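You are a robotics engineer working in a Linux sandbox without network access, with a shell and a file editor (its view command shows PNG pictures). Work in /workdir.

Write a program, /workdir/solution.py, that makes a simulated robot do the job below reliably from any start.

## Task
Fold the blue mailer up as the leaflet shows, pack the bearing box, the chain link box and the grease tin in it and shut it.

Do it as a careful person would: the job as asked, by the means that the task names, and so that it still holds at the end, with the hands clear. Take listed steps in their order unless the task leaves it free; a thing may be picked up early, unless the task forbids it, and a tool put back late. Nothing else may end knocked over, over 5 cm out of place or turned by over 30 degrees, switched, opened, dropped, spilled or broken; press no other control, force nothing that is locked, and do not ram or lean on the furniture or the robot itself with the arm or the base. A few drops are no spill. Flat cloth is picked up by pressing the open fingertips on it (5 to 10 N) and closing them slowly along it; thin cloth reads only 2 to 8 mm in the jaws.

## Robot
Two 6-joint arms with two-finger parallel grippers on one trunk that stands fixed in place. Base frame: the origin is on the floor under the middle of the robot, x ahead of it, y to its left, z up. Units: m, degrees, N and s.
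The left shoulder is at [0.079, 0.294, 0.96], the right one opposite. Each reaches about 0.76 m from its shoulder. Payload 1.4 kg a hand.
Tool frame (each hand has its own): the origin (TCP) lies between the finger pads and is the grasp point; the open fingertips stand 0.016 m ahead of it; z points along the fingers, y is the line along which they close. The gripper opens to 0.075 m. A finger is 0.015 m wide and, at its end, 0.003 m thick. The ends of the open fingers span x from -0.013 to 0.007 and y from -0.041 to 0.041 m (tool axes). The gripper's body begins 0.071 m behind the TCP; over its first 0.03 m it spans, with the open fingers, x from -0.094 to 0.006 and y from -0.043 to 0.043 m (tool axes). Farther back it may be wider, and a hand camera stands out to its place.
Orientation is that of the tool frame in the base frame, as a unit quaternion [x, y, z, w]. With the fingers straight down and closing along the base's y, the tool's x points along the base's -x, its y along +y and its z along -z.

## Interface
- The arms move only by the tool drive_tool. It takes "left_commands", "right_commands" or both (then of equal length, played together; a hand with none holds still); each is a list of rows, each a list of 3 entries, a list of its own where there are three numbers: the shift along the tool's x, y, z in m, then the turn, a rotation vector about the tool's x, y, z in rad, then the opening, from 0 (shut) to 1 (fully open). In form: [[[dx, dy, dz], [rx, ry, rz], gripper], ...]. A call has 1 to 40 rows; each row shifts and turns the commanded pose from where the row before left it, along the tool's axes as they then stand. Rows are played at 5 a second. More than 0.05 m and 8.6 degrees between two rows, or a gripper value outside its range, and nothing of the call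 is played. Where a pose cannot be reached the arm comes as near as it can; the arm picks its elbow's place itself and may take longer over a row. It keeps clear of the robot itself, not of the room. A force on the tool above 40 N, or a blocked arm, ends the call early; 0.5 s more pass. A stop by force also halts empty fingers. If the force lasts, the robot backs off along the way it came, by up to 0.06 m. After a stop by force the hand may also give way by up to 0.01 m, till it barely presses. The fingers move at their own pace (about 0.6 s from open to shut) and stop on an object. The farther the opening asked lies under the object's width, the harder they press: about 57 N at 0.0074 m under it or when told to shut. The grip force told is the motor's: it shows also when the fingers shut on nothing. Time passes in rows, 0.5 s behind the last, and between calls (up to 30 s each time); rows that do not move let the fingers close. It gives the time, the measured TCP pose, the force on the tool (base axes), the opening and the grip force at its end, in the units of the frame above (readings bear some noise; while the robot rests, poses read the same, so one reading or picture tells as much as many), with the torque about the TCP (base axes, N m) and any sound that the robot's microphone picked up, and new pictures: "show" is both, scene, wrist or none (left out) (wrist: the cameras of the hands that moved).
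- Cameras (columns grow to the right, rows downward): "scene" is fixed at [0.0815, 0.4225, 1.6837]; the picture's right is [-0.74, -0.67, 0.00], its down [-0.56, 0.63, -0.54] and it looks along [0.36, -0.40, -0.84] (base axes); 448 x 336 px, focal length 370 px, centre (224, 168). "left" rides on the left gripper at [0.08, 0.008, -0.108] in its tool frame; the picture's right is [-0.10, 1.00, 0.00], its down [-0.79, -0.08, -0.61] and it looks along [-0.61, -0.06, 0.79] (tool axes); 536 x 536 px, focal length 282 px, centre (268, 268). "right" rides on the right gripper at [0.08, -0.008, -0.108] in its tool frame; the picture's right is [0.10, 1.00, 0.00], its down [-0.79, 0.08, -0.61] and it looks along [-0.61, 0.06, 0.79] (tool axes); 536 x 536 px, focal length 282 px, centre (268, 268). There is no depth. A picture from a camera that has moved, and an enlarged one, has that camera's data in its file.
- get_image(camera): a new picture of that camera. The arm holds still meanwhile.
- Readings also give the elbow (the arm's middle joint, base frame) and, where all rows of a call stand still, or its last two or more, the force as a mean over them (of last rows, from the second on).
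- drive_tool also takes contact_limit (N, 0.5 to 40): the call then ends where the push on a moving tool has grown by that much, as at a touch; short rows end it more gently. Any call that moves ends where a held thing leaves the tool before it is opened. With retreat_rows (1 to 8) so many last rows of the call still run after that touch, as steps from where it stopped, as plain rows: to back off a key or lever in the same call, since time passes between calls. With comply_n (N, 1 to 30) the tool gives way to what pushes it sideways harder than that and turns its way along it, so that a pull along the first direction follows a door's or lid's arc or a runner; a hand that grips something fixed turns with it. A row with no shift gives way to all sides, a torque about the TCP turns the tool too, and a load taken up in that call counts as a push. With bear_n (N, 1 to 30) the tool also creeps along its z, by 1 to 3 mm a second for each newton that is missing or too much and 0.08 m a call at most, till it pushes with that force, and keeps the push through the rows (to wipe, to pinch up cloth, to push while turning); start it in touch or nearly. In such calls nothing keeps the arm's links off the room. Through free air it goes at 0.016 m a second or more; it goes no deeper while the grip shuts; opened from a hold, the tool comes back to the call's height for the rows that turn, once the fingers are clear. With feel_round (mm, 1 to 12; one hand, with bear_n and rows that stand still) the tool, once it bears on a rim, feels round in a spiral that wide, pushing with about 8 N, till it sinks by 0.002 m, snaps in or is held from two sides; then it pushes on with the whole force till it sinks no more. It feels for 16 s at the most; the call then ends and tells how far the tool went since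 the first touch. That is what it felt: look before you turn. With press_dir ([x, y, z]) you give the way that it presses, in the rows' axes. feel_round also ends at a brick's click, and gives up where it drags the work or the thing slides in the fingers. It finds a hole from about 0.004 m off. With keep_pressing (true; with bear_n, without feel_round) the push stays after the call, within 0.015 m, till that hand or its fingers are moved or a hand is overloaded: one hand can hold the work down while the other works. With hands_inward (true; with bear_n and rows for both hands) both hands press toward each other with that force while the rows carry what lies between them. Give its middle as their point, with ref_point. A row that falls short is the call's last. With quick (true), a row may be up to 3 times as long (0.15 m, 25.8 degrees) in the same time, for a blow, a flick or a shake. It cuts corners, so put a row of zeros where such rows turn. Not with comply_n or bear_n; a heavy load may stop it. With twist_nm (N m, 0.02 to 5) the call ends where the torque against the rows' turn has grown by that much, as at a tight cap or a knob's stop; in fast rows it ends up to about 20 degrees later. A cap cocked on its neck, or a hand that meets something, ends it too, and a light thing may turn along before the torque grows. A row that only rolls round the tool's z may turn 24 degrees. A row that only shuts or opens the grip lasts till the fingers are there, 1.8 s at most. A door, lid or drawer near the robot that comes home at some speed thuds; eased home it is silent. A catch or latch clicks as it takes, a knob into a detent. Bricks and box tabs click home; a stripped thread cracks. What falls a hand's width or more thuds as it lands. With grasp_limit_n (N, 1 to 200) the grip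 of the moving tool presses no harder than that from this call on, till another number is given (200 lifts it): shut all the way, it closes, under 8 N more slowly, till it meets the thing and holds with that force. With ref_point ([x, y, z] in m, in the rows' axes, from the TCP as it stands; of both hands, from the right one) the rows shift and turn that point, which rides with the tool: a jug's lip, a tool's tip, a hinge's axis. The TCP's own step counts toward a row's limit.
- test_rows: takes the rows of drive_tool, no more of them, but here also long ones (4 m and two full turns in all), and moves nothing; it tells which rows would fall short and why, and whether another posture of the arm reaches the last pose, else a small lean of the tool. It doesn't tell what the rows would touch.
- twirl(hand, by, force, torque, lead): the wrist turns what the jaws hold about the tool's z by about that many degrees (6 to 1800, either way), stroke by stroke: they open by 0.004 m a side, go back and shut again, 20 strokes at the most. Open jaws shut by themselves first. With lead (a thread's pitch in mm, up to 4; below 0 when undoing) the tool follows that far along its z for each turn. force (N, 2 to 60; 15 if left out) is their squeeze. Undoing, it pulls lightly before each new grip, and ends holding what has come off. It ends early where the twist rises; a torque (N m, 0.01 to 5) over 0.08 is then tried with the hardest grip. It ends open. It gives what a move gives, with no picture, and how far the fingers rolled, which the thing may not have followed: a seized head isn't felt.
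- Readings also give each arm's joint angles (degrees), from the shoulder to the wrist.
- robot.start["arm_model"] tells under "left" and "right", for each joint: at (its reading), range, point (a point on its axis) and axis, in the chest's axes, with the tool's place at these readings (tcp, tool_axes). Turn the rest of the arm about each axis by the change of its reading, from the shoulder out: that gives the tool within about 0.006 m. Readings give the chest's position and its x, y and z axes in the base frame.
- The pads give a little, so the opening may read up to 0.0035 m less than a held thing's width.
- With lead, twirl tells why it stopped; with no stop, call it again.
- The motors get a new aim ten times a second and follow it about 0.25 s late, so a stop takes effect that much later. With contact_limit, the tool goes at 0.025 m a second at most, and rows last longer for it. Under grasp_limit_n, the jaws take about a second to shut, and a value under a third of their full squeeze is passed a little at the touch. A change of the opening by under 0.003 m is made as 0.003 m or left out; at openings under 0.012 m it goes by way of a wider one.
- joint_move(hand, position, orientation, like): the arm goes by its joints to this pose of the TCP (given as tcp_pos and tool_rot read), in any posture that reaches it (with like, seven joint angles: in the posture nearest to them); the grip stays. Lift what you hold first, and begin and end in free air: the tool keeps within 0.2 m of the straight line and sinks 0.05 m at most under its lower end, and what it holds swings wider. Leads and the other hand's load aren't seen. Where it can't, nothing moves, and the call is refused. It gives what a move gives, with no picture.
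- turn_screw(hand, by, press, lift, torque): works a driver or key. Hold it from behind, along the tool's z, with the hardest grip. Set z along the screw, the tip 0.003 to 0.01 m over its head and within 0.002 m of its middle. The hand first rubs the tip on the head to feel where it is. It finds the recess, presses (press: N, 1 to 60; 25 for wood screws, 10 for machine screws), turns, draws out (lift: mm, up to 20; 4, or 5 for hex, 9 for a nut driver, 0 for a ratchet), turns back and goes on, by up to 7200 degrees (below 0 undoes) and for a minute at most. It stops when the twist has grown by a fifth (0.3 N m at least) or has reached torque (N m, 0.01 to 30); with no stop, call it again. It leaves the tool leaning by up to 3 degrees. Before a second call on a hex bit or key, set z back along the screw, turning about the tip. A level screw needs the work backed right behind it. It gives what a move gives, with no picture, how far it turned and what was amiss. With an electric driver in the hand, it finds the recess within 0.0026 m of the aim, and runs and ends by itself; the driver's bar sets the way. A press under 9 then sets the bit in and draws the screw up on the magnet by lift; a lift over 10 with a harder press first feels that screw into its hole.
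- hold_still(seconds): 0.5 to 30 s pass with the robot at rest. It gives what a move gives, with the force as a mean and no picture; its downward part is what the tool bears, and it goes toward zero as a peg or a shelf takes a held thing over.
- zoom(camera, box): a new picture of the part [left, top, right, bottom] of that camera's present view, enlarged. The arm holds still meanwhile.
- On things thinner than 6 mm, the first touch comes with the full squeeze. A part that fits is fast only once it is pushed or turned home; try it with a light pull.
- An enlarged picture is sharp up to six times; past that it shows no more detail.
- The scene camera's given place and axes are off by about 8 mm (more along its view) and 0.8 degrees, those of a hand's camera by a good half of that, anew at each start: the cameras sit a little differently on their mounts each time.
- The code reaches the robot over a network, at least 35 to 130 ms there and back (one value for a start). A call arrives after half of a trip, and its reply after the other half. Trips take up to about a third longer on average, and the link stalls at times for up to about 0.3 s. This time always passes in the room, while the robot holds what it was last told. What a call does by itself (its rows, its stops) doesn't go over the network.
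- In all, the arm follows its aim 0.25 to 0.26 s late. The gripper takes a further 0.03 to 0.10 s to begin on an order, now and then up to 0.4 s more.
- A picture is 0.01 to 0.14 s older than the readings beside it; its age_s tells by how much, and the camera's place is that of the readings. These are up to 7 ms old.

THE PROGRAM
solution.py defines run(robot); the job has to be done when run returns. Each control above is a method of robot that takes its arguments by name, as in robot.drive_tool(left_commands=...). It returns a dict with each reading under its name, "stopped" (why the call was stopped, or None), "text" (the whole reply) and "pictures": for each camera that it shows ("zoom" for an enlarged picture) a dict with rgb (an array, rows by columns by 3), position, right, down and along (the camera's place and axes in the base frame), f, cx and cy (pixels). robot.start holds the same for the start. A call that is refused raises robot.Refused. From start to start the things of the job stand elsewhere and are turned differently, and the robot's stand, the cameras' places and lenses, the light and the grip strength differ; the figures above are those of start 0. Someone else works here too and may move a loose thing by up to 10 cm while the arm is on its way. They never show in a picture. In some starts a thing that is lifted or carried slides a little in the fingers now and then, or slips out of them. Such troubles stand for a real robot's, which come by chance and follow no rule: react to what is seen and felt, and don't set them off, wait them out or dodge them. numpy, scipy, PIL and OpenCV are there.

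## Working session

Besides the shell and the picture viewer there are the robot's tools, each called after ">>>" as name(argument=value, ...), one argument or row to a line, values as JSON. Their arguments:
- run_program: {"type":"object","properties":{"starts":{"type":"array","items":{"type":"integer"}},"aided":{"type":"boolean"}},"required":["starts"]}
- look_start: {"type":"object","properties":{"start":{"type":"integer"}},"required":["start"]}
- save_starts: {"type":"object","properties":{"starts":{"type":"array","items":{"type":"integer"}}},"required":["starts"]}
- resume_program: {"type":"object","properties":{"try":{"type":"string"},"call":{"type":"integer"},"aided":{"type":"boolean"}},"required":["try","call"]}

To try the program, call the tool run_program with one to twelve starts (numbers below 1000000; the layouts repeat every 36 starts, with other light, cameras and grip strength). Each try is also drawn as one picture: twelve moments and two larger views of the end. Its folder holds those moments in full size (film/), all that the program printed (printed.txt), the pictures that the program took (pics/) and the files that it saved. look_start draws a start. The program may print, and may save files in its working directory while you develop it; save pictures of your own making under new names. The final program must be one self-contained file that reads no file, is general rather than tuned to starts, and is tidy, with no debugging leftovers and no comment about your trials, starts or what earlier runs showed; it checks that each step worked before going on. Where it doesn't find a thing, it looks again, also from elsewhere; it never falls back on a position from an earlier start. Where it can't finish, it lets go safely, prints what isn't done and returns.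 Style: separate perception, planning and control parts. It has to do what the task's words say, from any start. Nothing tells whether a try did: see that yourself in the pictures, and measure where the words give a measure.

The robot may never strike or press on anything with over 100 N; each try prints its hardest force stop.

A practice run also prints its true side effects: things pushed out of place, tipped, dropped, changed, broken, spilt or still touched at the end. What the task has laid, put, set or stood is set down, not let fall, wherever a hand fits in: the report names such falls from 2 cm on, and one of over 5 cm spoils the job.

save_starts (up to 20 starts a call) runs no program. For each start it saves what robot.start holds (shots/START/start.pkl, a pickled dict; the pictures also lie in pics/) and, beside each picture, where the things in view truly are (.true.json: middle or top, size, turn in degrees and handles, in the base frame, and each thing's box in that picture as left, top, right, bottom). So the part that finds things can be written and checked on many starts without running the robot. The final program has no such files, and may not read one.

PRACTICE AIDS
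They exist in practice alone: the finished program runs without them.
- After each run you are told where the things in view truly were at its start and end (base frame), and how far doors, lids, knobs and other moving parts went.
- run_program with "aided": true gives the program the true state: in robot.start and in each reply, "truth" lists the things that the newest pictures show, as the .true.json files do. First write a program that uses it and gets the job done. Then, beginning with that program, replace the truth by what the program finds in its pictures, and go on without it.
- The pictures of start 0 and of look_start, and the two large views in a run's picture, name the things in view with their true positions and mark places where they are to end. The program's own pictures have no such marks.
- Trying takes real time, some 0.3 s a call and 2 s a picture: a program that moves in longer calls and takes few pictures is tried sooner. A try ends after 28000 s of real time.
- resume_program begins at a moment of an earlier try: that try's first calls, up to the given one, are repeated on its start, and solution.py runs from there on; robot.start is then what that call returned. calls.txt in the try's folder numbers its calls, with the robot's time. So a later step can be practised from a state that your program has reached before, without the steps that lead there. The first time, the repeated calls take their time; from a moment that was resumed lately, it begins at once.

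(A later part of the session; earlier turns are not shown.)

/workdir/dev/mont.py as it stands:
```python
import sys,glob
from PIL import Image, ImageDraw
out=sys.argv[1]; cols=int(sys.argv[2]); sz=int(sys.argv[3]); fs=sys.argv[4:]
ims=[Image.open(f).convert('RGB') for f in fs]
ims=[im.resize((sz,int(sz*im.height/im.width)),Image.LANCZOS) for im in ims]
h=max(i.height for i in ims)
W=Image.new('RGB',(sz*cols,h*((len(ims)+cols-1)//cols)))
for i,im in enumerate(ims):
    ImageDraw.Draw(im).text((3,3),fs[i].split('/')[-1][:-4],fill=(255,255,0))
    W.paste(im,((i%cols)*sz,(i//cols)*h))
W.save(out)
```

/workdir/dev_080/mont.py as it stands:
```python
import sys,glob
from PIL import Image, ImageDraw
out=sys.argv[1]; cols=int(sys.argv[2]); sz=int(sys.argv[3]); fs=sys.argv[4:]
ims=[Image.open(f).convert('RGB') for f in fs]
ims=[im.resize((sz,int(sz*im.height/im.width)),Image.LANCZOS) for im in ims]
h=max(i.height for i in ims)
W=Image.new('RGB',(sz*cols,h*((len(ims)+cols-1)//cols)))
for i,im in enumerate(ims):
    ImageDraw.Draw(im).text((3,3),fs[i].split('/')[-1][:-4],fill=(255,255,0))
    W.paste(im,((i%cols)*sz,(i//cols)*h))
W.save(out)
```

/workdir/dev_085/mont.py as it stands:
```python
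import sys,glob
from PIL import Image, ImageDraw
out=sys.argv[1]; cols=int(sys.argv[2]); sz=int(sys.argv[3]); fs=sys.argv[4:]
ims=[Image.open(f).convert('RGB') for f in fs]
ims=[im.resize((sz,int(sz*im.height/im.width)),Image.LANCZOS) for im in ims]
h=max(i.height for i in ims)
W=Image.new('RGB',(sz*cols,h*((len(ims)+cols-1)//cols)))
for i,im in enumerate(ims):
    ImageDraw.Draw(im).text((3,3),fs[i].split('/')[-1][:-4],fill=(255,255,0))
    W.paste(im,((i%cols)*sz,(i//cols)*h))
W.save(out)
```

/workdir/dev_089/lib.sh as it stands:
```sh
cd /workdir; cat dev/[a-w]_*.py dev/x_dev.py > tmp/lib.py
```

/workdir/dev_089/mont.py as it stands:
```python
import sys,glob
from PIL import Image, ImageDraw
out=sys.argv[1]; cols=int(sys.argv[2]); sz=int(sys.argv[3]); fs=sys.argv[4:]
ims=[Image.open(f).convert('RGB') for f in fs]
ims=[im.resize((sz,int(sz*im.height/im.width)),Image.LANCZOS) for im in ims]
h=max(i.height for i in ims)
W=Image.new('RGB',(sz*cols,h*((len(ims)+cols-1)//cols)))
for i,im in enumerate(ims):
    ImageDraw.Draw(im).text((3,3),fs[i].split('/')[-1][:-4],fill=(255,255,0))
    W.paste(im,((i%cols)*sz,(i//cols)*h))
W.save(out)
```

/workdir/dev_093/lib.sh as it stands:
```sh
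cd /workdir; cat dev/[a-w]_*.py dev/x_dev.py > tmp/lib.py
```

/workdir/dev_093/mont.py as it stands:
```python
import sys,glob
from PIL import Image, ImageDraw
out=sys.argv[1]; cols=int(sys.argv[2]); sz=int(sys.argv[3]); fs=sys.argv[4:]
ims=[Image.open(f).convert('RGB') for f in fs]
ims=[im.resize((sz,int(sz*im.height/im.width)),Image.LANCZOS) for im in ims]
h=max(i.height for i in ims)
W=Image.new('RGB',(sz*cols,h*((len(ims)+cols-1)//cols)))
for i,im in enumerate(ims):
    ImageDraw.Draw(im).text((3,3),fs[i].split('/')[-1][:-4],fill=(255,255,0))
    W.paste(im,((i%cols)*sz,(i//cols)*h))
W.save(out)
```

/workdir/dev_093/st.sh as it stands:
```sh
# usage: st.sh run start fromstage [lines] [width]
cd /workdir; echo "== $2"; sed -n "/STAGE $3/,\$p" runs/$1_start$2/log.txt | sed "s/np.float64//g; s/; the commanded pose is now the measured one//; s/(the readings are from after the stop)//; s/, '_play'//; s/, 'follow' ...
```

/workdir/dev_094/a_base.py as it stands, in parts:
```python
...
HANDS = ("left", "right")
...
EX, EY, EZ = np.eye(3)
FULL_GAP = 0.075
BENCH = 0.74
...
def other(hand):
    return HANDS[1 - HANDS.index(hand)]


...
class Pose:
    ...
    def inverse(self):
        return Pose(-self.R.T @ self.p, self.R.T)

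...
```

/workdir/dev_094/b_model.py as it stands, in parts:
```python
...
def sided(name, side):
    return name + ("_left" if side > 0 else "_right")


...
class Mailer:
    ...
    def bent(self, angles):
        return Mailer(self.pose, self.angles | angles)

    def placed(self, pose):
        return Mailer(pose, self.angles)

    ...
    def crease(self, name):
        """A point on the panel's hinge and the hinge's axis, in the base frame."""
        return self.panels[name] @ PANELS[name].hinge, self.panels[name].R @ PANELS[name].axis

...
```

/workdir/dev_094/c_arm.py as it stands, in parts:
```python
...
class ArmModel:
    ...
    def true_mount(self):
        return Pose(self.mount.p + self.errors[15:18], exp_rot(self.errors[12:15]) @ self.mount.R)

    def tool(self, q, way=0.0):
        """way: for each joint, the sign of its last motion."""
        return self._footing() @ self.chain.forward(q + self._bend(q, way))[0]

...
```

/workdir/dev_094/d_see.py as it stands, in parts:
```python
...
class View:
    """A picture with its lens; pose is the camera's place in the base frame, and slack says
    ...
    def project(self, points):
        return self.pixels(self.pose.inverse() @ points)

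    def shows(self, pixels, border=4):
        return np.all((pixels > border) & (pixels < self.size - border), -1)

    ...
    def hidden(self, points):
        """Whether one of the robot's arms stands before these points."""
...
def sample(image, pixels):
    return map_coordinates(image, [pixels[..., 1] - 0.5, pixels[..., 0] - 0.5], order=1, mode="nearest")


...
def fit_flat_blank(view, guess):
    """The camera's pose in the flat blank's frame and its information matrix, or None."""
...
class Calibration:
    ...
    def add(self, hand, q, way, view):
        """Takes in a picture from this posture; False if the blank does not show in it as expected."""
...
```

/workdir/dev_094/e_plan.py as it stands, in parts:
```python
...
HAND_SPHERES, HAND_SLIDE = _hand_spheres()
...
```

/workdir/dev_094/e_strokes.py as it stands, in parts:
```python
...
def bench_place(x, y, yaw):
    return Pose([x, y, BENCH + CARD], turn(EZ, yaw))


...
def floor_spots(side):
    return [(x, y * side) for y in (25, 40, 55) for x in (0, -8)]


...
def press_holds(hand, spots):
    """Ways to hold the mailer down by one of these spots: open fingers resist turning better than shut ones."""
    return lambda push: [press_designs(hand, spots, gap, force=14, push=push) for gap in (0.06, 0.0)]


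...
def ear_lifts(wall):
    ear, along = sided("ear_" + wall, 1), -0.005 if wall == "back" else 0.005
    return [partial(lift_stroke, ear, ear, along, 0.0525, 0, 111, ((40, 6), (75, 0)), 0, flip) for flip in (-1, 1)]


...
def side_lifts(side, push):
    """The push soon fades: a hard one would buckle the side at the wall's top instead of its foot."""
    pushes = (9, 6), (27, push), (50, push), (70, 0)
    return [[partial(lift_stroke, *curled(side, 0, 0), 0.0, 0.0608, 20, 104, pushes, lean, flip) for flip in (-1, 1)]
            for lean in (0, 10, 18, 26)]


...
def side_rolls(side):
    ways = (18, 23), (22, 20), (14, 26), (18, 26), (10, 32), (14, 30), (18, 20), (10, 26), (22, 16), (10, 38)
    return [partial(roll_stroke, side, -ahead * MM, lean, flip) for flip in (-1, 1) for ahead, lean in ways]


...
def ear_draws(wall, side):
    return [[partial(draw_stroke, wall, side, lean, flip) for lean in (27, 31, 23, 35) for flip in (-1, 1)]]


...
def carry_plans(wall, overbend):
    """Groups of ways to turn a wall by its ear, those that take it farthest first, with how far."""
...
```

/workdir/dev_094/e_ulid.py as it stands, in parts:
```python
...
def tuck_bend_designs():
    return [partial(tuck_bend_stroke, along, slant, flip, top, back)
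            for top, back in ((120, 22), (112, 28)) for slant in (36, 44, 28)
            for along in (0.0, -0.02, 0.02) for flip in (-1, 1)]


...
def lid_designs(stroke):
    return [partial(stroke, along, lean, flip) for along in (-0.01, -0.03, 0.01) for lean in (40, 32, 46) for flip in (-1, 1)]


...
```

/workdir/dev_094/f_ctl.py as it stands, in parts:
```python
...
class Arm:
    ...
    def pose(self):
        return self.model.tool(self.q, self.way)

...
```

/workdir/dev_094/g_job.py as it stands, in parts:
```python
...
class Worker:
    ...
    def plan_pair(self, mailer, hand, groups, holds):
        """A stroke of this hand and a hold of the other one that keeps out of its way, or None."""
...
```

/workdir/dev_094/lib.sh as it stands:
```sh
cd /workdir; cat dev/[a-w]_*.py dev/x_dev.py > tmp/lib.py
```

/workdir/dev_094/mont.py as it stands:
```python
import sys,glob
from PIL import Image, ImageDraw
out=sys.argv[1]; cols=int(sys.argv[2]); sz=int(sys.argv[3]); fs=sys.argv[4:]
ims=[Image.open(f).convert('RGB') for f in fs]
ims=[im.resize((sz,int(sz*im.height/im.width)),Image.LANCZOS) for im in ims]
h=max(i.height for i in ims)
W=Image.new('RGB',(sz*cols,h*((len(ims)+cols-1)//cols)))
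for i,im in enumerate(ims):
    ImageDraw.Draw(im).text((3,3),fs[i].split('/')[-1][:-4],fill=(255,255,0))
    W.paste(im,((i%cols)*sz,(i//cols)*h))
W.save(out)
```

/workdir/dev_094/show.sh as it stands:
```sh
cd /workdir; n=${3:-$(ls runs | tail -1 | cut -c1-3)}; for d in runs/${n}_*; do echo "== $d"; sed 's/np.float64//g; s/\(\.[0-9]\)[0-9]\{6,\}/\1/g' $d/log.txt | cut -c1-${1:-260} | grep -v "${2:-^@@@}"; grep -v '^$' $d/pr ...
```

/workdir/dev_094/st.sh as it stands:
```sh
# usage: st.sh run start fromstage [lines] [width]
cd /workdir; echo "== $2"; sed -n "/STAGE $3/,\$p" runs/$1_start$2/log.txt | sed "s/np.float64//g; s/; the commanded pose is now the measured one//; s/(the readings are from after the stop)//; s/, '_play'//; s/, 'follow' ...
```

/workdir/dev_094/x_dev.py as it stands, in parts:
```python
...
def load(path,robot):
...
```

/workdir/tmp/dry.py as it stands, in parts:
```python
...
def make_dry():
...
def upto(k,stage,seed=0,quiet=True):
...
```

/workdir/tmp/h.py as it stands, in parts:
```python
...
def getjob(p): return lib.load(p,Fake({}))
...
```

```bash
cd /workdir && grep -H "STOP.*force on the tool" runs/0[789]*_start*/log.txt | cut -c1-40; ls runs/094_start35/pics | grep png | tr '\n' ' ' | cut -c1-1500; grep -B8 -A3 "STOP 190" runs/0[89]*_start*/log.txt | cut -d/ -f3- | cut -c1-140
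```

```text
runs/080_start1/log.txt:   STOP 586 stop
runs/080_start13/log.txt:   STOP 442 sto
runs/080_start2/log.txt:   STOP 190 stop
runs/080_start2/log.txt:   STOP 400 stop
runs/085_start11/log.txt:   STOP 455 sto
runs/091_start10/log.txt:   STOP 387 sto
runs/094_start35/log.txt:   STOP 193 sto
000_left.png 000_right.png 000_scene.png 001_scene.png 002_left.png 003_right.png 007_right.png 009_right.png 012_right.png 014_right.png 017_right.png 019_right.png 022_right.png 024_right.png 029_left.png 031_left.png 034_left.png 036_left.png 039_left.png 041_left.png 044_left.png 046_left.png 050_right.png 055_left.png 056_right.png 062_left.png 063_right.png 065_left.png 066_right.png 072_right.png 077_left.png 083_left.png 084_right.png 088_left.png 097_left.png 098_right.png 102_right.png 107_left.png 115_left.png 116_right.png 120_right.png 126_left.png 136_left.png 137_right.png 142_left.png 143_right.png 148_left.png 149_right.png 151_left.png 152_right.png 156_right.png 161_left.png 167_left.png 168_right.png 170_left.png 174_left.png 179_left.png 180_right.png 184_left.png 193_left.png 194_right.png 198_right.png 202_left.png 207_left.png 208_right.png 210_left.png 215_left.png 216_right.png 220_left.png 221_right.png 226_right.png 230_left.png 235_left.png 236_right.png 240_left.png 243_left.png 248_left.png 249_right.png 251_left.png 257_right.png 262_left.png 263_right.png 265_right.png 270_left.png 271_right.png 275_left.png 276_right.png 278_left.png 279_right.png 283_left.png 288_right.png 292_left.png 293_right.png 295_right.png 299_right.png 304_left.png 305_right.png 309_left.png 310_right.png 315_left.png 316_right.png 318_left.png 319_right.png 321_left.png 322_right.png 326_right.png 331_left.png 332_right.png 333_scene.png 335_right.png 336_scene.png 
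log.txt-  see#180 [0.439 0.235] -5 s0.95/174 front=73 efL=6(-5) efR=2(-1) ['efL', 'efR']
log.txt-  see#182 [0.438 0.235] -5 s0.93/501 front=73 efL=-5 efR=-1 
log.txt-STAGE s03 fold in the left back ear #182 t436
log.txt-plan L push ear_back_left -0.012 0.044 140 0.03 z[-0 -0.5 -0.9] z[ 0.1 -0.8 -0.6] m12 
log.txt-plan R press right [ 0  -0.19 0 ] (15, 0, 0) m23 
log.txt-drag [0.365 0.235] 4 press right [ 0  -0.185 0  ] (15, 0, 0) m22 press left [0  0.185 0  ] (0, 0, 0) m28
log.txt-  see#187 [0.438 0.235] -5 s0.90/292 
log.txt-      #190 M=[0.365, 0.235, 0.742] 2 t0
log.txt:   STOP 190 stopped in row 21 (right hand): the force on the tool passed its limit at 40 N (the readings are from after the stop); t
log.txt-FAIL stopped in row 21 (right hand): the force on the tool passed its limit at 40 N (the readings are from after the stop); the comm
log.txt-free_hands #190
log.txt-  see#198 [0.437 0.228] -6 s0.05/235 front=74 efL=-5 efR=-1 ['front', 'efL', 'efR', 'floor']
--
log.txt-  see#179 [0.371 0.247] 3 s0.91/161 
log.txt-  see#183 [0.37  0.247] 3 s0.98/87 
log.txt-      #185 back=71 ebL=142
log.txt-      #186 ebL=73
log.txt-  see#188 [0.371 0.246] 3 s0.97/350 back=71 ebL=73 
log.txt-  see#188 [0.371 0.247] 3 s0.91/315 back=71 ebL=20(73) ['ebL']
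log.txt-STAGE s04 fold in the left front ear #188 t456
log.txt-plan L push ear_front_left 0.012 0.044 140 0.03 0.004 z[ 0.3 -0.6 -0.7] z[ 0.3 -0.6 -0.7] m13 
log.txt:   STOP 190 stopped in row 15 (left hand): the arm was blocked; the commanded pose is now the measured one
log.txt-FAIL stopped in row 15 (left hand): the arm was blocked; the commanded pose is now the measured one ['fold_ear', 'perform', 'begin',
log.txt-free_hands #190
log.txt-  see#198 [0.372 0.246] 3 s0.73/249 back=71 ebL=73 
```

```bash
cd /workdir && grep -n get_image runs/094_start35/calls.txt | awk -F'[: ]' '{print $2}' > tmp/gi.txt; ls runs/094_start35/pics | grep png | tail -n +4 > tmp/pi.txt; paste tmp/gi.txt tmp/pi.txt | awk '$1>183 && $1<201 || $1>272 && $1<281' | tr '\n' ' '
```

```text
187	226_right.png 191	230_left.png 196	235_left.png 197	236_right.png 200	240_left.png 273	319_right.png 275	321_left.png 276	322_right.png 280	326_right.png 
```

```bash
cd /workdir && P=runs/094_start35/pics; python3 dev/mont.py tmp/m.png 3 536 $P/226_right.png $P/230_left.png $P/236_right.png $P/235_left.png $P/321_left.png $P/322_right.png
```

```text
(no output)
```

View /workdir/tmp/m.png

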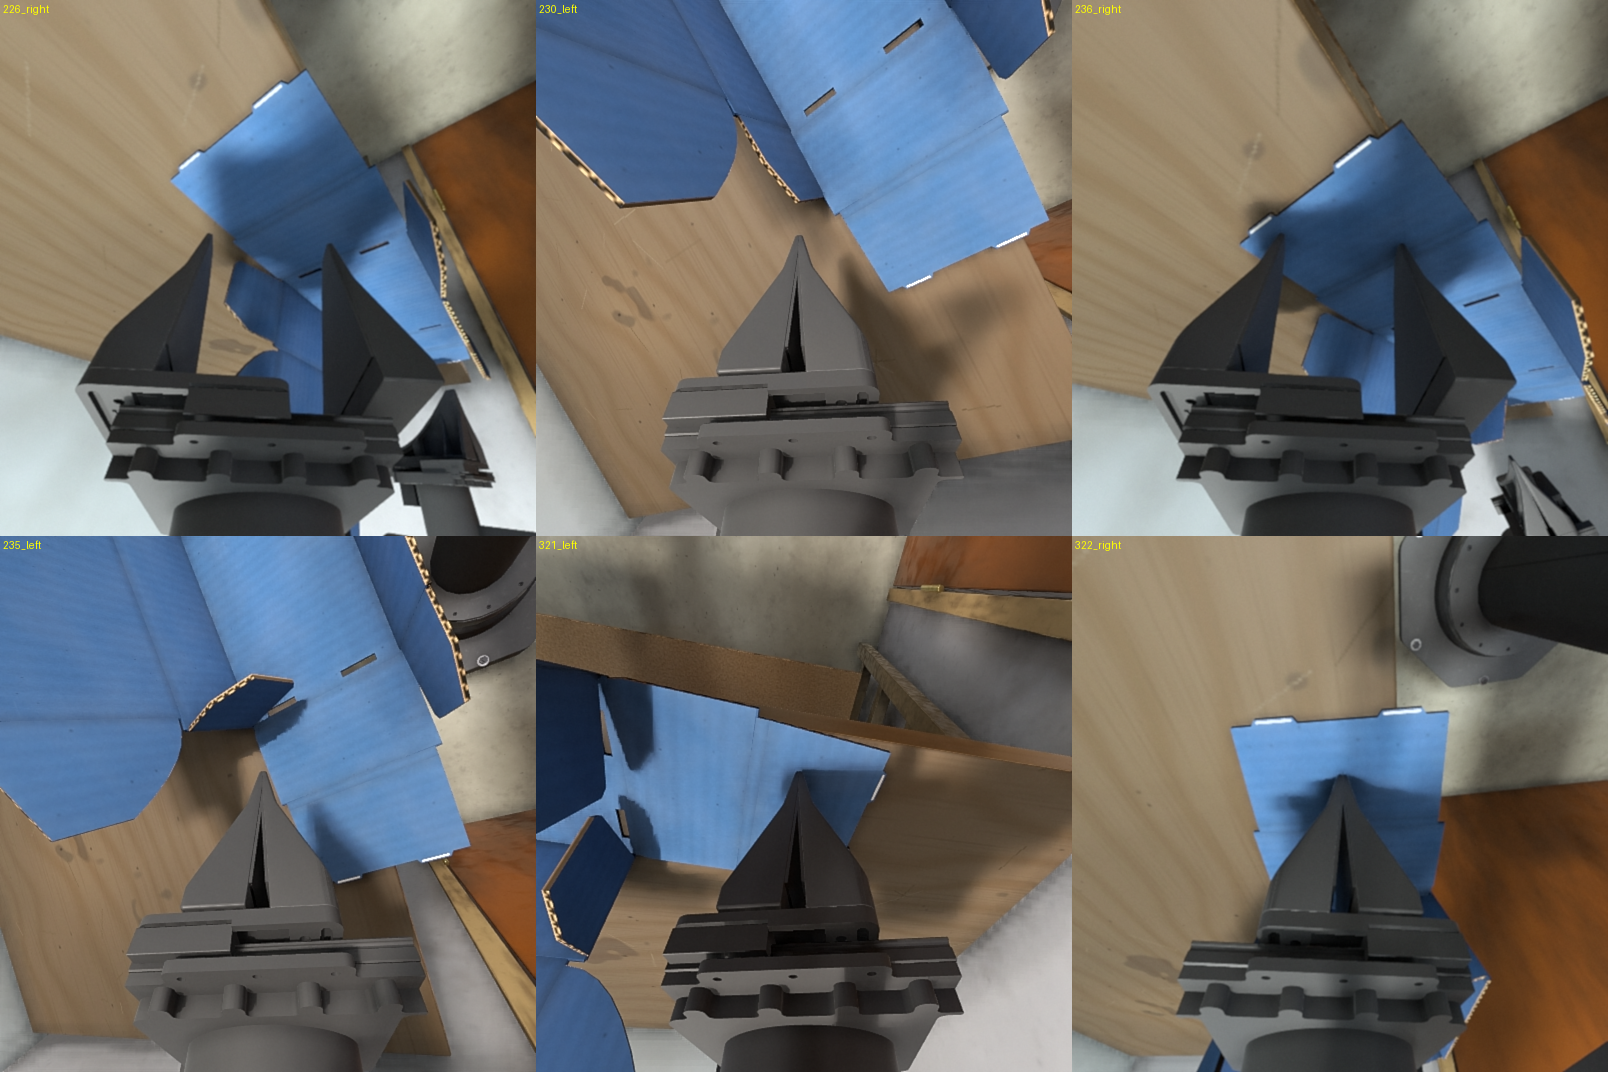

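```bash
cd /workdir && sed -n 1,127p dev/d_see.py; sed -n '/^class Calibration/,$p' dev/d_see.py
```

```text
# =============================================================================
# Perception
# =============================================================================

class View:
    """A picture with its lens; pose is the camera's place in the base frame, and slack says
    how many times less sure that is than for an arm that hangs free."""

    def __init__(self, picture, pose=None, blockers=NO_SPHERES, slack=1):
        self.blockers, self.slack = blockers, slack
        self.rgb = np.asarray(picture["rgb"])
        self.f, self.centre = picture["f"], np.array([picture["cx"], picture["cy"]])
        self.size = np.array(self.rgb.shape[1::-1])
        self.pose = picture_pose(picture) if pose is None else pose
        self.smooth = cv2.GaussianBlur(self.rgb.astype("f4"), (0, 0), 0.7)
        r, g, b = np.moveaxis(self.smooth, -1, 0)
        self.blue = ((b - r > 0.21 * b + 4) & (b > g) & (b > 25)).astype("f4")
        self.chroma = b - r

    def taken_from(self, pose, blockers):
        """The same lens at another place, to work out what it would show."""
        view = copy(self)
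        view.pose, view.blockers = pose, blockers
        return view

    def pixels(self, local):
        """Pixels of points given in the camera's frame."""
        return self.centre + self.f * local[..., :2] / np.maximum(local[..., 2:], 1e-3)

    def project(self, points):
        return self.pixels(self.pose.inverse() @ points)

    def shows(self, pixels, border=4):
        return np.all((pixels > border) & (pixels < self.size - border), -1)

    def rays(self, pixels):
        """Rays through these pixels, in the camera's frame, each one unit deep."""
        pixels = np.asarray(pixels, float)
        return np.concatenate([(pixels - self.centre) / self.f, np.ones(pixels.shape[:-1] + (1,))], -1)

    def hidden(self, points):
        """Whether one of the robot's arms stands before these points."""
        sight = points - self.pose.p
        reach = np.linalg.norm(sight, axis=1)[:, None]
        centres = self.blockers[:, :3] - self.pose.p
        along = (sight / reach) @ centres.T
        aside = (centres ** 2).sum(1) - along ** 2
        return ((along > 0.03) & (along < reach) & (aside < (self.blockers[:, 3] + 0.004) ** 2)).any(1)

    def on_plane(self, pixels, height):
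        """Where the rays through these pixels meet the level plane at this height."""
        rays = self.rays(pixels) @ self.pose.R.T
        return self.pose.p + rays * (height - self.pose.p[2]) / np.minimum(rays[..., 2:], -1e-3)

    def pixel_jacobian(self, local):
        """Change of the pixels for a shift of points in the camera's frame."""
        jac = np.zeros((len(local), 2, 3))
        jac[:, 0, 0] = jac[:, 1, 1] = self.f / local[:, 2]
        jac[:, :, 2] = -self.f * local[:, :2] / local[:, 2:] ** 2
        return jac


def sample(image, pixels):
    return map_coordinates(image, [pixels[..., 1] - 0.5, pixels[..., 0] - 0.5], order=1, mode="nearest")


def edge_normals(view, local, along, outward):
    """Unit normals in the picture of edges given in the camera's frame."""
    jac = view.pixel_jacobian(local)
    tangent = np.einsum("nij,nj->ni", jac, along)
    normal = np.c_[tangent[:, 1], -tangent[:, 0]]
    normal /= np.linalg.norm(normal, axis=1)[:, None] + 1e-9
    return normal * np.sign(np.einsum("ni,nij,nj->n", normal, jac, outward))[:, None], jac


def find_rim(view, pixels, normal, reach):
    """Along each normal, the offset at which blue card gives way to the bench."""
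    red, blue = view.smooth[..., 0], view.smooth[..., 2]
    step = 0.25 if reach < 5 else 0.5
    offsets = np.arange(-reach, reach + 0.01, step)
    n = normal[:, None]
    line = pixels[:, None] + offsets[:, None] * n
    if reach >= 5:
        score = sample(view.blue, line - 1.5 * n) - sample(view.blue, line + 1.5 * n)
        score *= sample(red, line + 5 * n) > sample(blue, line + 5 * n) * 0.95
        score *= 16 * (1 - 0.4 * np.abs(offsets) / reach)
    else:
        score = sample(blue, line - 0.6 * n) - sample(blue, line + 0.6 * n)
    rows, best = np.arange(len(pixels)), score.argmax(1)
    found = (score[rows, best] > 7) & (best > 0) & (best < len(offsets) - 1) & view.shows(pixels)
    offset = offsets[best]
    if reach < 5:
        k = np.clip(best, 1, len(offsets) - 2)
        a, b, c = score[rows, k - 1], score[rows, k], score[rows, k + 1]
        offset = offset + step * np.clip(0.5 * (a - c) / (a - 2 * b + c - 1e-9), -1, 1)
        edge = pixels + offset[:, None] * normal
        found &= sample(view.blue, edge - 2.5 * normal) > 0.9
        found &= sample(red, edge + 2.5 * normal) > 0.85 * sample(blue, edge + 2.5 * normal)
    return offset, found


def fit_flat_blank(view, guess):
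    """The camera's pose in the flat blank's frame and its information matrix, or None."""
    points, outward = FLAT_RIM
    camera = guess
    for reach in (40, 25, 14, 8, 5, 4, 2.5, 2.5):
        to_camera = camera.inverse()
        local = to_camera @ points
        normal, jac = edge_normals(view, local, np.cross(outward, EZ) @ camera.R, outward @ camera.R)
        offset, found = find_rim(view, view.pixels(local), normal, reach)
        found &= local[:, 2] > 0.03
        if found.sum() < 40:
            return None
        slope = -np.einsum("ni,nij->nj", normal, jac)[found] @ to_camera.R
        rows = np.c_[slope, np.cross(points[found] - camera.p, slope)]
        step, scale = np.zeros(6), max(0.4, reach / 6)
        for k in range(6):
            weight = 1 / (1 + ((offset[found] - rows @ step) / (scale * (4 if k < 2 else 1))) ** 2)
            info = rows.T @ (rows * weight[:, None])
            step = np.linalg.solve(info + np.diag([1e3] * 3 + [1e2] * 3), rows.T @ (weight * offset[found]))
        camera = Pose(camera.p + step[:3], exp_rot(step[3:]) @ camera.R)
    close = np.abs(offset[found] - rows @ step) < 0.6
    if close.sum() < 60 or close.mean() < 0.75:
        return None
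    return camera, info / 0.6 ** 2


class Calibration:
    """Finds both arms' errors, and the flat blank's place, from hand-camera pictures of it."""

    SCATTER = np.diag([0.0005 ** 2] * 3 + [np.radians(0.2) ** 2] * 3)

    def __init__(self, models, blank):
        self.models, self.blank = models, blank
        self.sightings, self.tips, self.misfits = [], {}, []
        for model in models.values():
            model.errors = ArmModel.PRIOR.copy()

    def add(self, hand, q, way, view):
        """Takes in a picture from this posture; False if the blank does not show in it as expected."""
        fit = fit_flat_blank(view, self.blank.inverse() @ view.pose)
        if fit is None:
            return False
        camera, info = fit
        lever = np.eye(6)
        lever[:3, 3:] = skew(camera.R @ [0, 0, 0.14])
        covariance = np.linalg.inv(info) + lever @ self.SCATTER @ lever.T
        self.sightings.append((hand, q, way, camera, np.linalg.cholesky(np.linalg.inv(covariance)).T))
        self._solve()
        return True

    def add_fingertips(self, hand, views):
        tips = find_fingertips(views, self.models[hand].mount)
        if tips is not None:
            self.tips[hand] = views[0], tips
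            self._solve()

    def is_sound(self):
        """Whether each arm has enough pictures that agree, the newest among them."""
        agreeing = [sighting[0] for sighting, misfit in zip(self.sightings, self.misfits) if misfit < 2.5]
        return min(map(agreeing.count, HANDS)) >= 6 and self.misfits[-1] < 2.5

    def _sighting_rows(self, hand, q, way, camera, whiten):
        model = self.models[hand]
        ours, seen = model.camera(q, way), self.blank @ camera
        rows = np.zeros((6, 63))
        first = 30 * HANDS.index(hand)
        rows[:, first:first + 30] = model.camera_jacobian(q, way)
        rows[:2, 60:62] = -np.eye(2)
        rows[:, 62] = -np.r_[np.cross(EZ, seen.p - self.blank.p), EZ]
        whiten = whiten @ np.kron(np.eye(2), self.blank.R.T)
        return whiten @ rows, whiten @ np.r_[seen.p - ours.p, log_rot(seen.R @ ours.R.T)]

    def _tip_rows(self, hand):
        view, pixels = self.tips[hand]
        mount = self.models[hand].true_mount()
        local = mount.inverse() @ FINGERTIPS
        rows = np.zeros((4, 63))
        first = 30 * HANDS.index(hand) + 12
        for i, jac in enumerate(view.pixel_jacobian(local)):
            rows[2 * i:2 * i + 2, first:first + 6] = jac @ mount.R.T @ np.c_[skew(FINGERTIPS[i] - mount.p), -np.eye(3)]
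        return rows / 0.4, (pixels - view.pixels(local)).ravel() / 0.4

    def _solve(self):
        firmness = np.r_[1 / ArmModel.SPREAD ** 2, 1 / ArmModel.SPREAD ** 2, np.ones(3)]
        for round_ in range(5):
            drift = np.concatenate([ArmModel.PRIOR - self.models[hand].errors for hand in HANDS])
            info, pull = np.diag(firmness), firmness * np.r_[drift, np.zeros(3)]
            blocks = [self._sighting_rows(*sighting) for sighting in self.sightings]
            self.misfits = [np.linalg.norm(miss) / np.sqrt(6) for _, miss in blocks]
            for rows, miss in blocks + [self._tip_rows(hand) for hand in self.tips]:
                weight = 1.0 if round_ < 2 else 1 / (1 + np.mean(miss ** 2) / 4)
                info += weight * rows.T @ rows
                pull += weight * rows.T @ miss
            step = np.linalg.solve(info, pull)
            for i, hand in enumerate(HANDS):
                self.models[hand].errors += step[30 * i:30 * i + 30]
            self.blank = Pose(self.blank.p + [*step[60:62], 0], exp_rot(step[62] * EZ) @ self.blank.R)
```

```bash
cd /workdir && cat tmp/h.py; sed -n '/^class Mailer/,$p' dev/b_model.py; python3 - <<'E'
import json
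print(list(json.load(open('/workdir/runs/094_start35/pics/007_right.json')).items()))
E
```

```text
import sys,pickle,types,json,glob,time
sys.path.insert(0,'/workdir/tmp')
import lib
from lib import *
np.set_printoptions(precision=4, suppress=True, linewidth=200)
sys.modules['<run_path>']=lib
lib._reg=lambda:None
lib.log=print
lib.dump=lambda *a,**k:None
class Fake:
    Refused=KeyError
    def __init__(s,start): s.start=start
def getjob(p): return lib.load(p,Fake({}))
def start_of(k):
    st=pickle.load(open(f'/workdir/shots/{k}/start.pkl','rb'))
    T={}
    for f in glob.glob(f'/workdir/shots/{k}/pics/*.true.json'): T|={t['name']:t for t in json.load(open(f))['things']}
    return st,T
def loadsee(f):
    V,p,R,A,T,*more=pickle.load(open(f,'rb'))
    views=[View(v[0],Pose(v[1],v[2]),*v[3:]) for v in V]
    g,spread=more or (None,None)
    return views,Mailer(Pose(p,R),A),{TN.get(k,k):t['now'] for k,t in T.items() if 'now' in t},g and Mailer(Pose(g[0],g[1]),g[2]),spread
def draw(views,mailers,out,scale=1):
    ims=[]
    for v in views:
        im=cv2.resize(v.rgb[...,::-1].astype('u1'),None,fx=scale,fy=scale,interpolation=cv2.INTER_CUBIC)
        for M,c in zip(mailers,((0,255,0),(0,255,255))):
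            e=EdgeSet(v,v.pose,M); ok=e.support()
            for p,o in zip(e.pixels,ok): cv2.circle(im,(int((p[0]+.5)*scale),int((p[1]+.5)*scale)),1,c if o else (0,0,255),-1)
        ims.append(np.pad(im,((0,int(536*scale)-im.shape[0]),(0,0),(0,0))))
    cv2.imwrite(out,np.hstack(ims))
class Mailer:
    """Where the mailer stands, and how far each crease is bent, in degrees."""

    def __init__(self, pose, angles=None):
        self.pose, self.angles = pose, {name: (angles or {}).get(name, 0.0) for name in CREASES}
        self.panels = {"floor": pose}
        for name, panel in list(PANELS.items())[1:]:
            self.panels[name] = self.panels[panel.parent] @ about(panel.hinge, panel.axis, self.angles[crease_of(name)])

    def bent(self, angles):
        return Mailer(self.pose, self.angles | angles)

    def placed(self, pose):
        return Mailer(pose, self.angles)

    def is_rolled(self, side):
        return bool(self.angles[sided("inner", side)] > 80)

    def opening(self):
        """How many degrees the lid stands above its shut position."""
        return 180 - self.angles["back"] - self.angles["lid"]

    def crease(self, name):
        """A point on the panel's hinge and the hinge's axis, in the base frame."""
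        return self.panels[name] @ PANELS[name].hinge, self.panels[name].R @ PANELS[name].axis

    def cloud(self, without=()):
        return np.vstack([self.panels[name] @ panel.cloud for name, panel in PANELS.items() if name not in without])

    def cast(self, origin, rays):
        """How far along each ray the card lies, and whether it shows a blue face there."""
        depth, blue = np.full(len(rays), np.inf), np.zeros(len(rays), bool)
        for name, panel in PANELS.items():
            pose = self.panels[name]
            closing = rays @ pose.R @ panel.normals.T + 1e-12
            crossing = (panel.offsets - panel.normals @ (pose.inverse() @ origin)) / closing
            entry = np.where(closing < 0, crossing, -np.inf)
            near = entry.max(1)
            hit = (near > 0) & (near < np.minimum(depth, np.where(closing > 0, crossing, np.inf).min(1)))
            depth[hit], blue[hit] = near[hit], BLUE_FACES[name][entry[hit].argmax(1)]
        return depth, blue


def _flat_rim():
    rim = [(p, -n) for slot in SLOTS for p, n in outline_samples(slot, 0.005)]
    for panel in PANELS.values():
        for p, n in outline_samples(panel.outline, 0.005):
            at_tab = abs(p[1]) > 0.22 and 0.016 < abs(p[0]) < 0.044
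            if not at_tab and not any(q.covers(p + n * 0.004) for q in PANELS.values()):
                rim.append((p, n))
    return np.array([p for p, _ in rim]), np.array([n for _, n in rim])


FLAT_RIM = _flat_rim()


[('position', [0.3646, 0.0045, 0.9571]), ('right', [-0.2828, -0.8466, -0.4508]), ('down', [-0.9519, 0.19, 0.2402]), ('along', [-0.1178, 0.497, -0.8597]), ('f', 282.5), ('cx', 268.0), ('cy', 268.0), ('age_s', 0.114)]
```

```bash
cd /workdir && cat >> dev/d_see.py <<'E'
def find_bench_front(views):
    """The x of the bench's front edge, where the wood's colour ends in these pictures of it; None if they do not show it."""
    xs = np.arange(0.17, 0.46, 0.003)
    grid = np.stack(np.meshgrid(xs, np.arange(-0.2, 0.5, 0.01), [BENCH], indexing="ij"), -1).reshape(-1, 3)
    off, seen = np.zeros((2, len(grid)))
    for view in views:
        pixels = view.project(grid)
        colour = np.stack([sample(view.smooth[..., k], pixels) for k in range(3)], -1)
        usable = view.shows(pixels) & ~view.hidden(grid) & (sample(view.blue, pixels) < 0.1) & (colour.max(1) > 25)
        tint, inside = colour / (colour.sum(1, keepdims=True) + 1), usable & (grid[:, 0] > 0.39)
        if inside.sum() > 50:
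            seen += usable
            off += usable * (np.abs(tint - np.median(tint[inside], 0)).sum(1) > 0.05)
    off, seen = (count.reshape(len(xs), -1).sum(1) for count in (off, seen))
    drop = np.convolve(off / np.maximum(seen, 20), [-1] * 4 + [1] * 4, "valid") / 4
    return xs[drop.argmax() + 4] if drop.max() > 0.2 else None


E
sh dev/lib.sh; cd tmp; cat > r6.py <<'E'
from h import *
from PIL import Image
def survey(run):
    job=getjob(run+'/s01'); out=[]
    fs=sorted(glob.glob(f'/workdir/runs/{run}/pics/*.png'))[6:23]
    for f in fs:
        j=json.load(open(f[:-3]+'json')); v=View(j|{'rgb':np.array(Image.open(f).convert('RGB'))})
        h='left' if 'left' in f[-10:] else 'right'
        fit=fit_flat_blank(v,job.mailer.pose.inverse()@v.pose)
        if fit is None: continue
        v.pose=job.mailer.pose@fit[0]; tool=v.pose@job.arms[h].model.true_mount().inverse()
        v.blockers=np.c_[tool@(HAND_SPHERES[:,:3]+np.outer(HAND_SLIDE*FULL_GAP,EY)),HAND_SPHERES[:,3]]
        out.append(v)
    return out
if __name__=='__main__':
  done=set()
  for d in sorted(glob.glob('/workdir/runs/0[89]*_start*/s01.pkl'))[::-1]:
    run=d.split('/')[-2]; k=run.split('start')[1]
    if k in done: continue
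    try: V=survey(run)
    except Exception as e: continue
    if len(V)<5: continue
    done.add(k); t=time.time(); e=find_bench_front(V)
    lf=[t['centre'][:2] for f in glob.glob(f'/workdir/runs/{run}/see*.pkl')[:40] for n,t in pickle.load(open(f,'rb'))[4].items() if n=='mailer leaflet'][:1]
    print(run,len(V),e and round(e,3),[x and round(x,3) for x in (find_bench_front(V[::2]),find_bench_front(V[1::2]))],lf,flush=True)
E
python3 r6.py 2>&1 | sed 's/np.float64//g'
```

```text
094_start35 17 0.338 [(0.338), (0.338)] []
094_start34 17 0.293 [(0.293), (0.296)] [[0.691, -0.32]]
094_start33 17 0.218 [(0.218), (0.221)] [[0.641, -0.32]]
094_start32 17 0.281 [(0.281), (0.281)] [[0.691, -0.32]]
094_start31 17 0.221 [(0.221), (0.221)] [[0.617, -0.223]]
094_start30 17 None [None, None] [[0.593, -0.222]]
093_start29 17 0.296 [(0.296), (0.296)] [[0.677, -0.21]]
093_start28 17 0.341 [(0.341), (0.341)] [[0.695, -0.177]]
093_start27 17 0.281 [(0.281), (0.284)] []
085_start8 17 0.236 [(0.236), (0.236)] [[0.639, -0.155]]
085_start26 17 0.281 [(0.281), (0.281)] []
085_start24 17 0.224 [(0.221), None] [[0.628, -0.218]]
085_start23 17 0.275 [(0.275), (0.275)] [[0.672, -0.147]]
085_start17 17 0.275 [(0.275), (0.275)] [[0.687, -0.169]]
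085_start16 17 0.23 [(0.23), (0.23)] [[0.629, -0.219]]
085_start15 17 0.326 [(0.326), (0.326)] []
085_start12 17 0.284 [(0.284), (0.281)] []
085_start11 17 0.224 [(0.224), None] []
085_start10 17 0.281 [(0.281), (0.281)] [[0.662, -0.21]]
080_start9 17 0.284 [(0.284), (0.284)] []
080_start7 17 0.233 [None, (0.233)] [[0.633, -0.11]]
080_start6 17 0.332 [(0.332), (0.332)] []
080_start5 17 0.23 [(0.23), (0.23)] [[0.641, -0.32]]
080_start3 17 0.275 [(0.278), (0.275)] []
080_start25 17 0.233 [(0.236), (0.233)] [[0.639, -0.127]]
080_start21 15 0.182 [(0.182), (0.182)] [[0.599, -0.203]]
080_start20 17 0.329 [(0.329), (0.329)] []
080_start2 17 0.335 [(0.338), (0.335)] []
080_start18 17 0.239 [(0.239), (0.239)] []
080_start13 17 0.344 [(0.344), (0.344)] []
080_start1 16 0.23 [(0.23), (0.23)] [[0.64, -0.275]]
```

```bash
cd /workdir/tmp && cat > r7.py <<'E'
from dry import *
make_dry()
k=int(sys.argv[1]); which=sys.argv[2:]
def pairs(job,hand,groups,holds,xs,ys,yaws,name,bend={}):
    lib.log=lambda *a:None; m0=job.mailer.bent(bend)
    for a in job.arms.values(): a.hold=None
    for x in xs:
        row=[]
        for y in ys:
            for yaw in yaws:
                p=job.plan_pair(m0.placed(bench_place(x,y,yaw)),hand,groups,holds)
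                row.append('  -  ' if not p else '%2.0f/%-2.0f'%(p[0].merit,p[1].merit))
            row.append('|')
        print(name,x,*row,flush=True)
ys,yaws,xs=(.205,.22,.235),(-10,-3,4),(.39,.405)
if 'r1' in which: pairs(upto(k,9),'right',[side_rolls(-1)],partial(corner_clasps,1),xs,ys,yaws,'rollR',{'back':87,'front':80})
if 'r2' in which: pairs(upto(k,10),'left',[side_rolls(1)],partial(side_clasps,-1,force=14),xs,ys,yaws,'rollL')
if 'dr' in which: pairs(upto(k,9),'left',ear_draws('back',1),press_holds('right',floor_spots(-1)),xs,ys,yaws,'draw')
if 'll' in which: pairs(upto(k,7),'left',side_lifts(1,2.5),press_holds('right',floor_spots(-1)),xs,ys,yaws,'liftL')
if 'lr' in which: pairs(upto(k,8),'right',side_lifts(-1,2.5),press_holds('left',floor_spots(1)),xs,ys,yaws,'liftR')
E
(timeout 560 python3 r7.py 35 r1 r2 dr > a.txt &  timeout 560 python3 r7.py 28 r1 ll lr > b.txt; wait); cat a.txt b.txt
```

```text
rollR 0.39 14/8  14/10 14/10 | 14/4  14/10 14/10 |   -   13/9  14/10 |
rollR 0.405 14/8  14/10 14/10 | 13/5  14/10 13/10 |   -   13/10 13/10 |
rollL 0.39 14/16 14/19 15/18 | 14/14 14/18 15/20 | 14/9  14/14 15/13 |
rollL 0.405 14/17 14/20 14/18 | 14/12 14/15 14/16 | 14/8  14/15 14/21 |
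draw 0.39 16/15 16/14 16/15 | 16/14 16/13 16/17 | 16/13 16/16 16/17 |
draw 0.405 16/16 16/16 16/13 | 16/16 16/15 16/15 | 16/14 16/14 16/17 |
rollR 0.39 14/7  14/10 14/10 | 14/4  13/10 14/10 |   -   13/9  12/10 |
rollR 0.405 14/8  14/10 14/10 | 13/5  13/10 14/10 |   -   11/10 13/10 |
liftL 0.39 15/14 15/14 15/15 | 15/16 15/16 15/12 | 14/16 15/16 15/13 |
liftL 0.405 15/18 15/15 15/13 | 13/17 15/15 15/12 | 11/17 15/16 15/12 |
liftR 0.39  8/20  8/18  8/18 |  8/20  8/19  8/18 |  7/21 11/19  9/18 |
liftR 0.405  8/20  8/18  8/18 |  8/21  8/19  8/18 |  8/21 11/19 10/18 |
```

```bash
cd /workdir/tmp && cat >> r7.py <<'E'
def ear(wall,side,stage,xs,ys,yaws):
    job=upto(k,stage); e,hand=sided('ear_'+wall,side),HANDS[side<0]; down=-np.sign(job.mailer.crease(e)[1][2])
    groups=[partial(steered_designs,partial(push_stroke,e,down*lower,0.044,166,0.03,early)) for lower,early in ((0.012,0.004),(0.012,0.007),(0.012,0.01),(0.0,0.01))]
    pairs(job,hand,groups,press_holds(other(hand),[(x,-190*side) for x in (0,16,32)]),xs,ys,yaws,e)
if 'e1' in which: ear('back',1,3,(.368,.385,.40),(.235,.25),(4,12))
if 'e2' in which: ear('front',1,4,(.368,.385,.40),(.235,.25),(4,12))
if 'e3' in which: ear('front',-1,5,(.368,.385,.40),(.235,.25),(4,12))
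if 'w' in which:
    for side in (-1,1):
        w=sided('wing',side); groups=[partial(steered_designs,partial(push_stroke,w,side*along,0.041,168,0.028,early)) for early in (0.004,0.008) for along in (0.005,0.015)]
        pairs(upto(k,12 if side<0 else 13),HANDS[side<0],groups,partial(front_clasps,-side,force=12),(.398,.412),(.11,),(0,),w)
if 't' in which:
    pairs(upto(k,14),'right',[tuck_bend_designs()],steady_holds,(.385,.40,.412),(.105,.12),(-21,),'tuckb')
    pairs(upto(k,15),'right',[lid_designs(tuck_in_stroke)],steady_holds,(.385,.40,.412),(.105,.12),(-21,),'tuckin')
if 'b' in which:
    job=upto(k,1); H=press_holds('right',[(0,-190),(16,-190)])
    pairs(job,'left',[ear_lifts('back')],H,(.375,.39,.405),(.235,.25),(14,),'earlift')
    for i,b in ((2,{'ear_back_left':52}),(1,{'ear_back_left':52,'back':22}),(0,{'ear_back_left':52,'back':39})):
        pairs(job,'left',[carry_plans('back',159)[i][1]],H,(.375,.39,.405),(.235,.25),(14,),'carry%d'%i,b)
E
(timeout 570 python3 r7.py 35 e1 e2 e3 > a.txt &  timeout 570 python3 r7.py 28 w t b > b.txt; wait); cat a.txt b.txt
```

```text
ear_back_left 0.368 13/19 14/20 | 14/20 19/20 |
ear_back_left 0.385 14/19 14/20 | 12/19 19/20 |
ear_back_left 0.4 12/19 14/21 |  9/19 19/17 |
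ear_front_left 0.368 13/23 17/26 | 13/28 17/26 |
ear_front_left 0.385  7/23 13/25 |  8/29 13/22 |
ear_front_left 0.4 14/22 11/22 | 14/26  6/17 |
ear_front_right 0.368 18/28 18/17 | 18/28 18/18 |
ear_front_right 0.385 18/28  8/18 | 18/28  8/20 |
ear_front_right 0.4  8/28  8/20 |  8/28  8/23 |
wing_right 0.398 23/19 |
wing_right 0.412 23/19 |
wing_left 0.398 12/34 |
wing_left 0.412 12/32 |
tuckb 0.385 23/15 | 20/15 |
tuckb 0.4 19/15 | 15/15 |
tuckb 0.412 14/14 | 18/13 |
tuckin 0.385 29/15 | 27/15 |
tuckin 0.4 26/15 | 23/15 |
tuckin 0.412 23/14 | 19/13 |
earlift 0.375 17/23 | 17/19 |
earlift 0.39 17/18 | 17/13 |
earlift 0.405 17/12 | 17/29 |
carry2 0.375 15/23 | 16/19 |
carry2 0.39 18/18 | 19/13 |
carry2 0.405 20/12 | 17/29 |
carry1 0.375 17/15 | 12/28 |
carry1 0.39 12/21 | 12/27 |
carry1 0.405 12/21 | 12/26 |
carry0 0.375 13/12 | 13/12 |
carry0 0.39 13/12 | 11/12 |
carry0 0.405 11/12 | 10/12 |
```

```bash
cd /workdir && sh dev/st.sh 094 31 s11 62 130 | tail -42; cat dev/b_spares.py dev/d_spares.py
```

```text
plan R pack bearing box 0 24 4 83 m11 
  spare#388 be [ 0.384 -0.112] d[-13.   1.] -0
      #390 bearing box=[0.396, -0.112, 0.848]
      #391 bearing box=[0.385, 0.172, 0.843]
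  see#393 [0.368 0.13 ] 0 s0.83/161 
      #394 bearing box=[0.381, 0.175, 0.759]
      #396 bearing box=[0.382, 0.173, 0.751]
  spare#398 ch -
  spare#398 be -
  spare#398 gr [ 0.379 -0.257] d[-12.   2.] 0
plan R pack grease tin 0 22 4 83 m6 
  spare#401 gr [ 0.378 -0.258] d[-13.   1.] 0
      #403 grease tin=[0.39, -0.257, 0.85]
      #404 grease tin=[0.385, 0.083, 0.848]
  see#406 [0.367 0.13 ] -0 s0.92/211 
      #407 grease tin=[0.383, 0.083, 0.762]
      #408 grease tin=[0.382, 0.082, 0.752]
  see#410 [0.366 0.13 ] -0 s0.87/129 
  spare#412 ch [0.373 0.129] d[-11.  -0.] 0
  spare#412 be [0.375 0.176] d[-8.  3.] -4
  spare#412 gr [0.375 0.082] d[-7. -0.] -0
  spare#414 ch -
  spare#414 be -
  spare#414 gr -
  spare#416 ch -
  spare#416 be -
  spare#416 gr -
  spare#418 ch -
  spare#418 be -
  spare#418 gr -
  spare#420 ch -
  spare#420 be -
  spare#420 gr -
  spare#422 ch -
  spare#422 be -
  spare#422 gr -
  spare#424 ch [0.374 0.129] d[-10.   0.] 0
  spare#424 be -
  spare#424 gr [0.376 0.085] d[-6.  3.] -0
FAIL the bearing box is nowhere to be seen [run, work, attempt, pack_all, search]
free_hands #424
  see#430 [0.367 0.127] -0 s0.98/201 
class Spare:
    """A thing to pack. Its frame has the origin under its middle; a box has a white label on part of its top."""

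    def __init__(self, name, colour, size, slot, label=None):
        self.name, self.colour, self.size, self.slot = name, colour, np.array(size) * MM, np.r_[slot, 0] * MM
        self.faces = label is not None
        half = self.size / 2
        outline = ([(x * half[0], y * half[1]) for x, y in ((1, 1), (-1, 1), (-1, -1), (1, -1))] if self.faces else
                   [(turn(EZ, angle) @ EX * half[0])[:2] for angle in range(0, 360, 15)])
        self.corners = np.array([(x, y, z) for x, y in outline for z in (0, self.size[2])])
        self.label = np.array([(x, min(y, (label or 0) * MM), self.size[2]) for x, y in outline])
        grid = np.mgrid[-1:1:9j, -1:1:9j].reshape(2, -1).T
        self.cloud = np.array([np.r_[p * (half[:2] - CARD / 2), z] for p in grid for z in (0.006, self.size[2] - CARD / 2)
                               if self.faces or p @ p < 1.1])

    def width(self, quarter):
        """Its width between fingers that are turned by this angle from closing along its y."""
        return self.size[int(quarter % 180 == 0)]


SPARE_LEVEL = BENCH + CARD
SPARES = [Spare("chain link box", "green", (60, 36, 17), (0, 0), -1),
          Spare("bearing box", "red", (46, 44, 17), (2, 48), -1),
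          Spare("grease tin", "yellow", (46, 46, 18), (2, -47))]


def colour_mask(view, colour):
    """Where the picture shows red, green or yellow; the bench's own brown sets the balance."""
    r, g, b = np.moveaxis(np.log(view.smooth + 8), -1, 0)
    green, warm = g - (r + b) / 2, r - b
    bench = (warm > 0.15) & (r > g) & (g > b)
    green -= np.median(green[bench]) - 0.04 if bench.sum() > 3000 else 0.0
    mask = {"red": (green < -0.11) & (warm > 0.25), "green": (green > 0.12) & (g > r + 0.12) & (g > b),
            "yellow": (green > 0.15) & (r > g - 0.1) & (warm > 0.3)}[colour]
    _, labels, stats, _ = cv2.connectedComponentsWithStats(mask.astype("u1"))
    return (mask & (stats[labels, cv2.CC_STAT_AREA] > 30)).astype("u1")


class SpareWindow:
    """The part of a picture round one blob of a spare's colour."""

    def __init__(self, view, spare, mask, centre):
        self.view, self.spare = view, spare
        self.middle = view.on_plane(centre, SPARE_LEVEL + spare.size[2] / 2)
        pixel = np.linalg.norm(self.middle - view.pose.p) / view.f
        reach = int(0.085 / pixel)
        self.corner, self.size = centre.astype(int) - reach, 2 * reach
        pixels = self.corner + 0.5 + np.mgrid[:self.size, :self.size].T
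        places = view.on_plane(pixels, self.middle[2])
        self.open = view.shows(pixels, 0) & ~view.hidden(places.reshape(-1, 3)).reshape(self.size, -1)
        self.colour = sample(mask, pixels) * (np.linalg.norm(places - self.middle, axis=2) < 0.075).astype("u1")
        if spare.faces:
            closed = cv2.morphologyEx(self.colour, cv2.MORPH_CLOSE, np.ones((3, 3), "u1"))
            for rim in cv2.findContours(closed, cv2.RETR_CCOMP, cv2.CHAIN_APPROX_SIMPLE)[0]:
                if cv2.contourArea(rim) * pixel ** 2 < 2.5e-4:
                    cv2.drawContours(self.colour, [rim], 0, 1, -1)
        elif self.colour.any():
            cv2.fillConvexPoly(self.colour, cv2.convexHull(cv2.findNonZero(self.colour)), 1)

    def pose(self, x):
        return Pose([self.middle[0] + x[0] * MM, self.middle[1] + x[1] * MM, SPARE_LEVEL], turn(EZ, x[2]))

    def misfit(self, x, label):
        """The share by which the colour that the spare would show here misses the colour seen."""
        canvas = np.zeros((2 * self.size,) * 2, "u1")
        for points, value in ((self.spare.corners, 255), (self.spare.label, 0))[:1 + label]:
            pixels = (self.view.project(self.pose(x) @ points) - self.corner) * 2 - 0.5
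            cv2.fillConvexPoly(canvas, cv2.convexHull(np.round(pixels * 8).astype("i4")), value, shift=3)
        drawn = cv2.resize(canvas, (self.size,) * 2, interpolation=cv2.INTER_AREA)
        common = np.sum(drawn * (self.colour * self.open))
        return 1 - common / (np.sum(drawn * self.open) + 255 * np.sum(self.colour * self.open) - common + 0.03 * drawn.sum() + 1)

    def label_shows(self, x):
        """The share of the label's rim at which the picture gets darker outward."""
        rim, outward = (np.array(a) for a in zip(*outline_samples(self.spare.label, 0.004)))
        inner, outer = (sample(self.view.smooth[..., 2], self.view.project(self.pose(x) @ (rim + k * outward)))
                        for k in (-0.002, 0.004))
        return np.mean(inner > 1.15 * outer + 2)

    def fit(self, label):
        """The best pose, with the label up or down, and its merit from 0 to 1."""
        def merit(x):
            return 1 - self.misfit(x, label) - (0.3 * (1 - self.label_shows(x)) if label else 0.1 * self.spare.faces)

        guesses = [np.r_[(turn(EZ, yaw) @ self.spare.label.mean(0))[:2] / MM * k * label, yaw]
                   for yaw in range(0, 360, 20 if self.spare.faces else 360) for k in (0.8, 0, -0.8)]
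        fits = [minimize(self.misfit, x, (label,), "Nelder-Mead",
                         options={"initial_simplex": x + np.vstack([np.diag([3, 3, 8]), np.zeros(3)]), "xatol": 0.3}).x
                for x in sorted(guesses, key=lambda x: self.misfit(x, label))[:6 if label else 2]]
        best = max(fits, key=merit)
        return self.pose(best), merit(best)


def find_spare(view, spare):
    """The spare's pose on the bench; None if it is not in view."""
    mask = colour_mask(view, spare.colour)
    _, labels, stats, centres = cv2.connectedComponentsWithStats(cv2.dilate(mask, np.ones((5, 5), "u1")))
    fits = []
    for k in 1 + np.argsort(-stats[1:, cv2.CC_STAT_AREA])[:8]:
        place = view.on_plane(centres[k], SPARE_LEVEL)
        area = mask[labels == k].sum() * (np.linalg.norm(place - view.pose.p) / view.f) ** 2
        if 0.1 < area / np.prod(spare.size[:2]) < 3.5 and 0.15 < place[0] < 0.7 and place[1] > -0.53:
            window = SpareWindow(view, spare, mask, centres[k])
            fits += [window.fit(label) for label in (True, False)[not spare.faces:]]
    pose, merit = max(fits, key=lambda fit: fit[1], default=(None, 0))
    return pose if merit > 0.5 else None
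```

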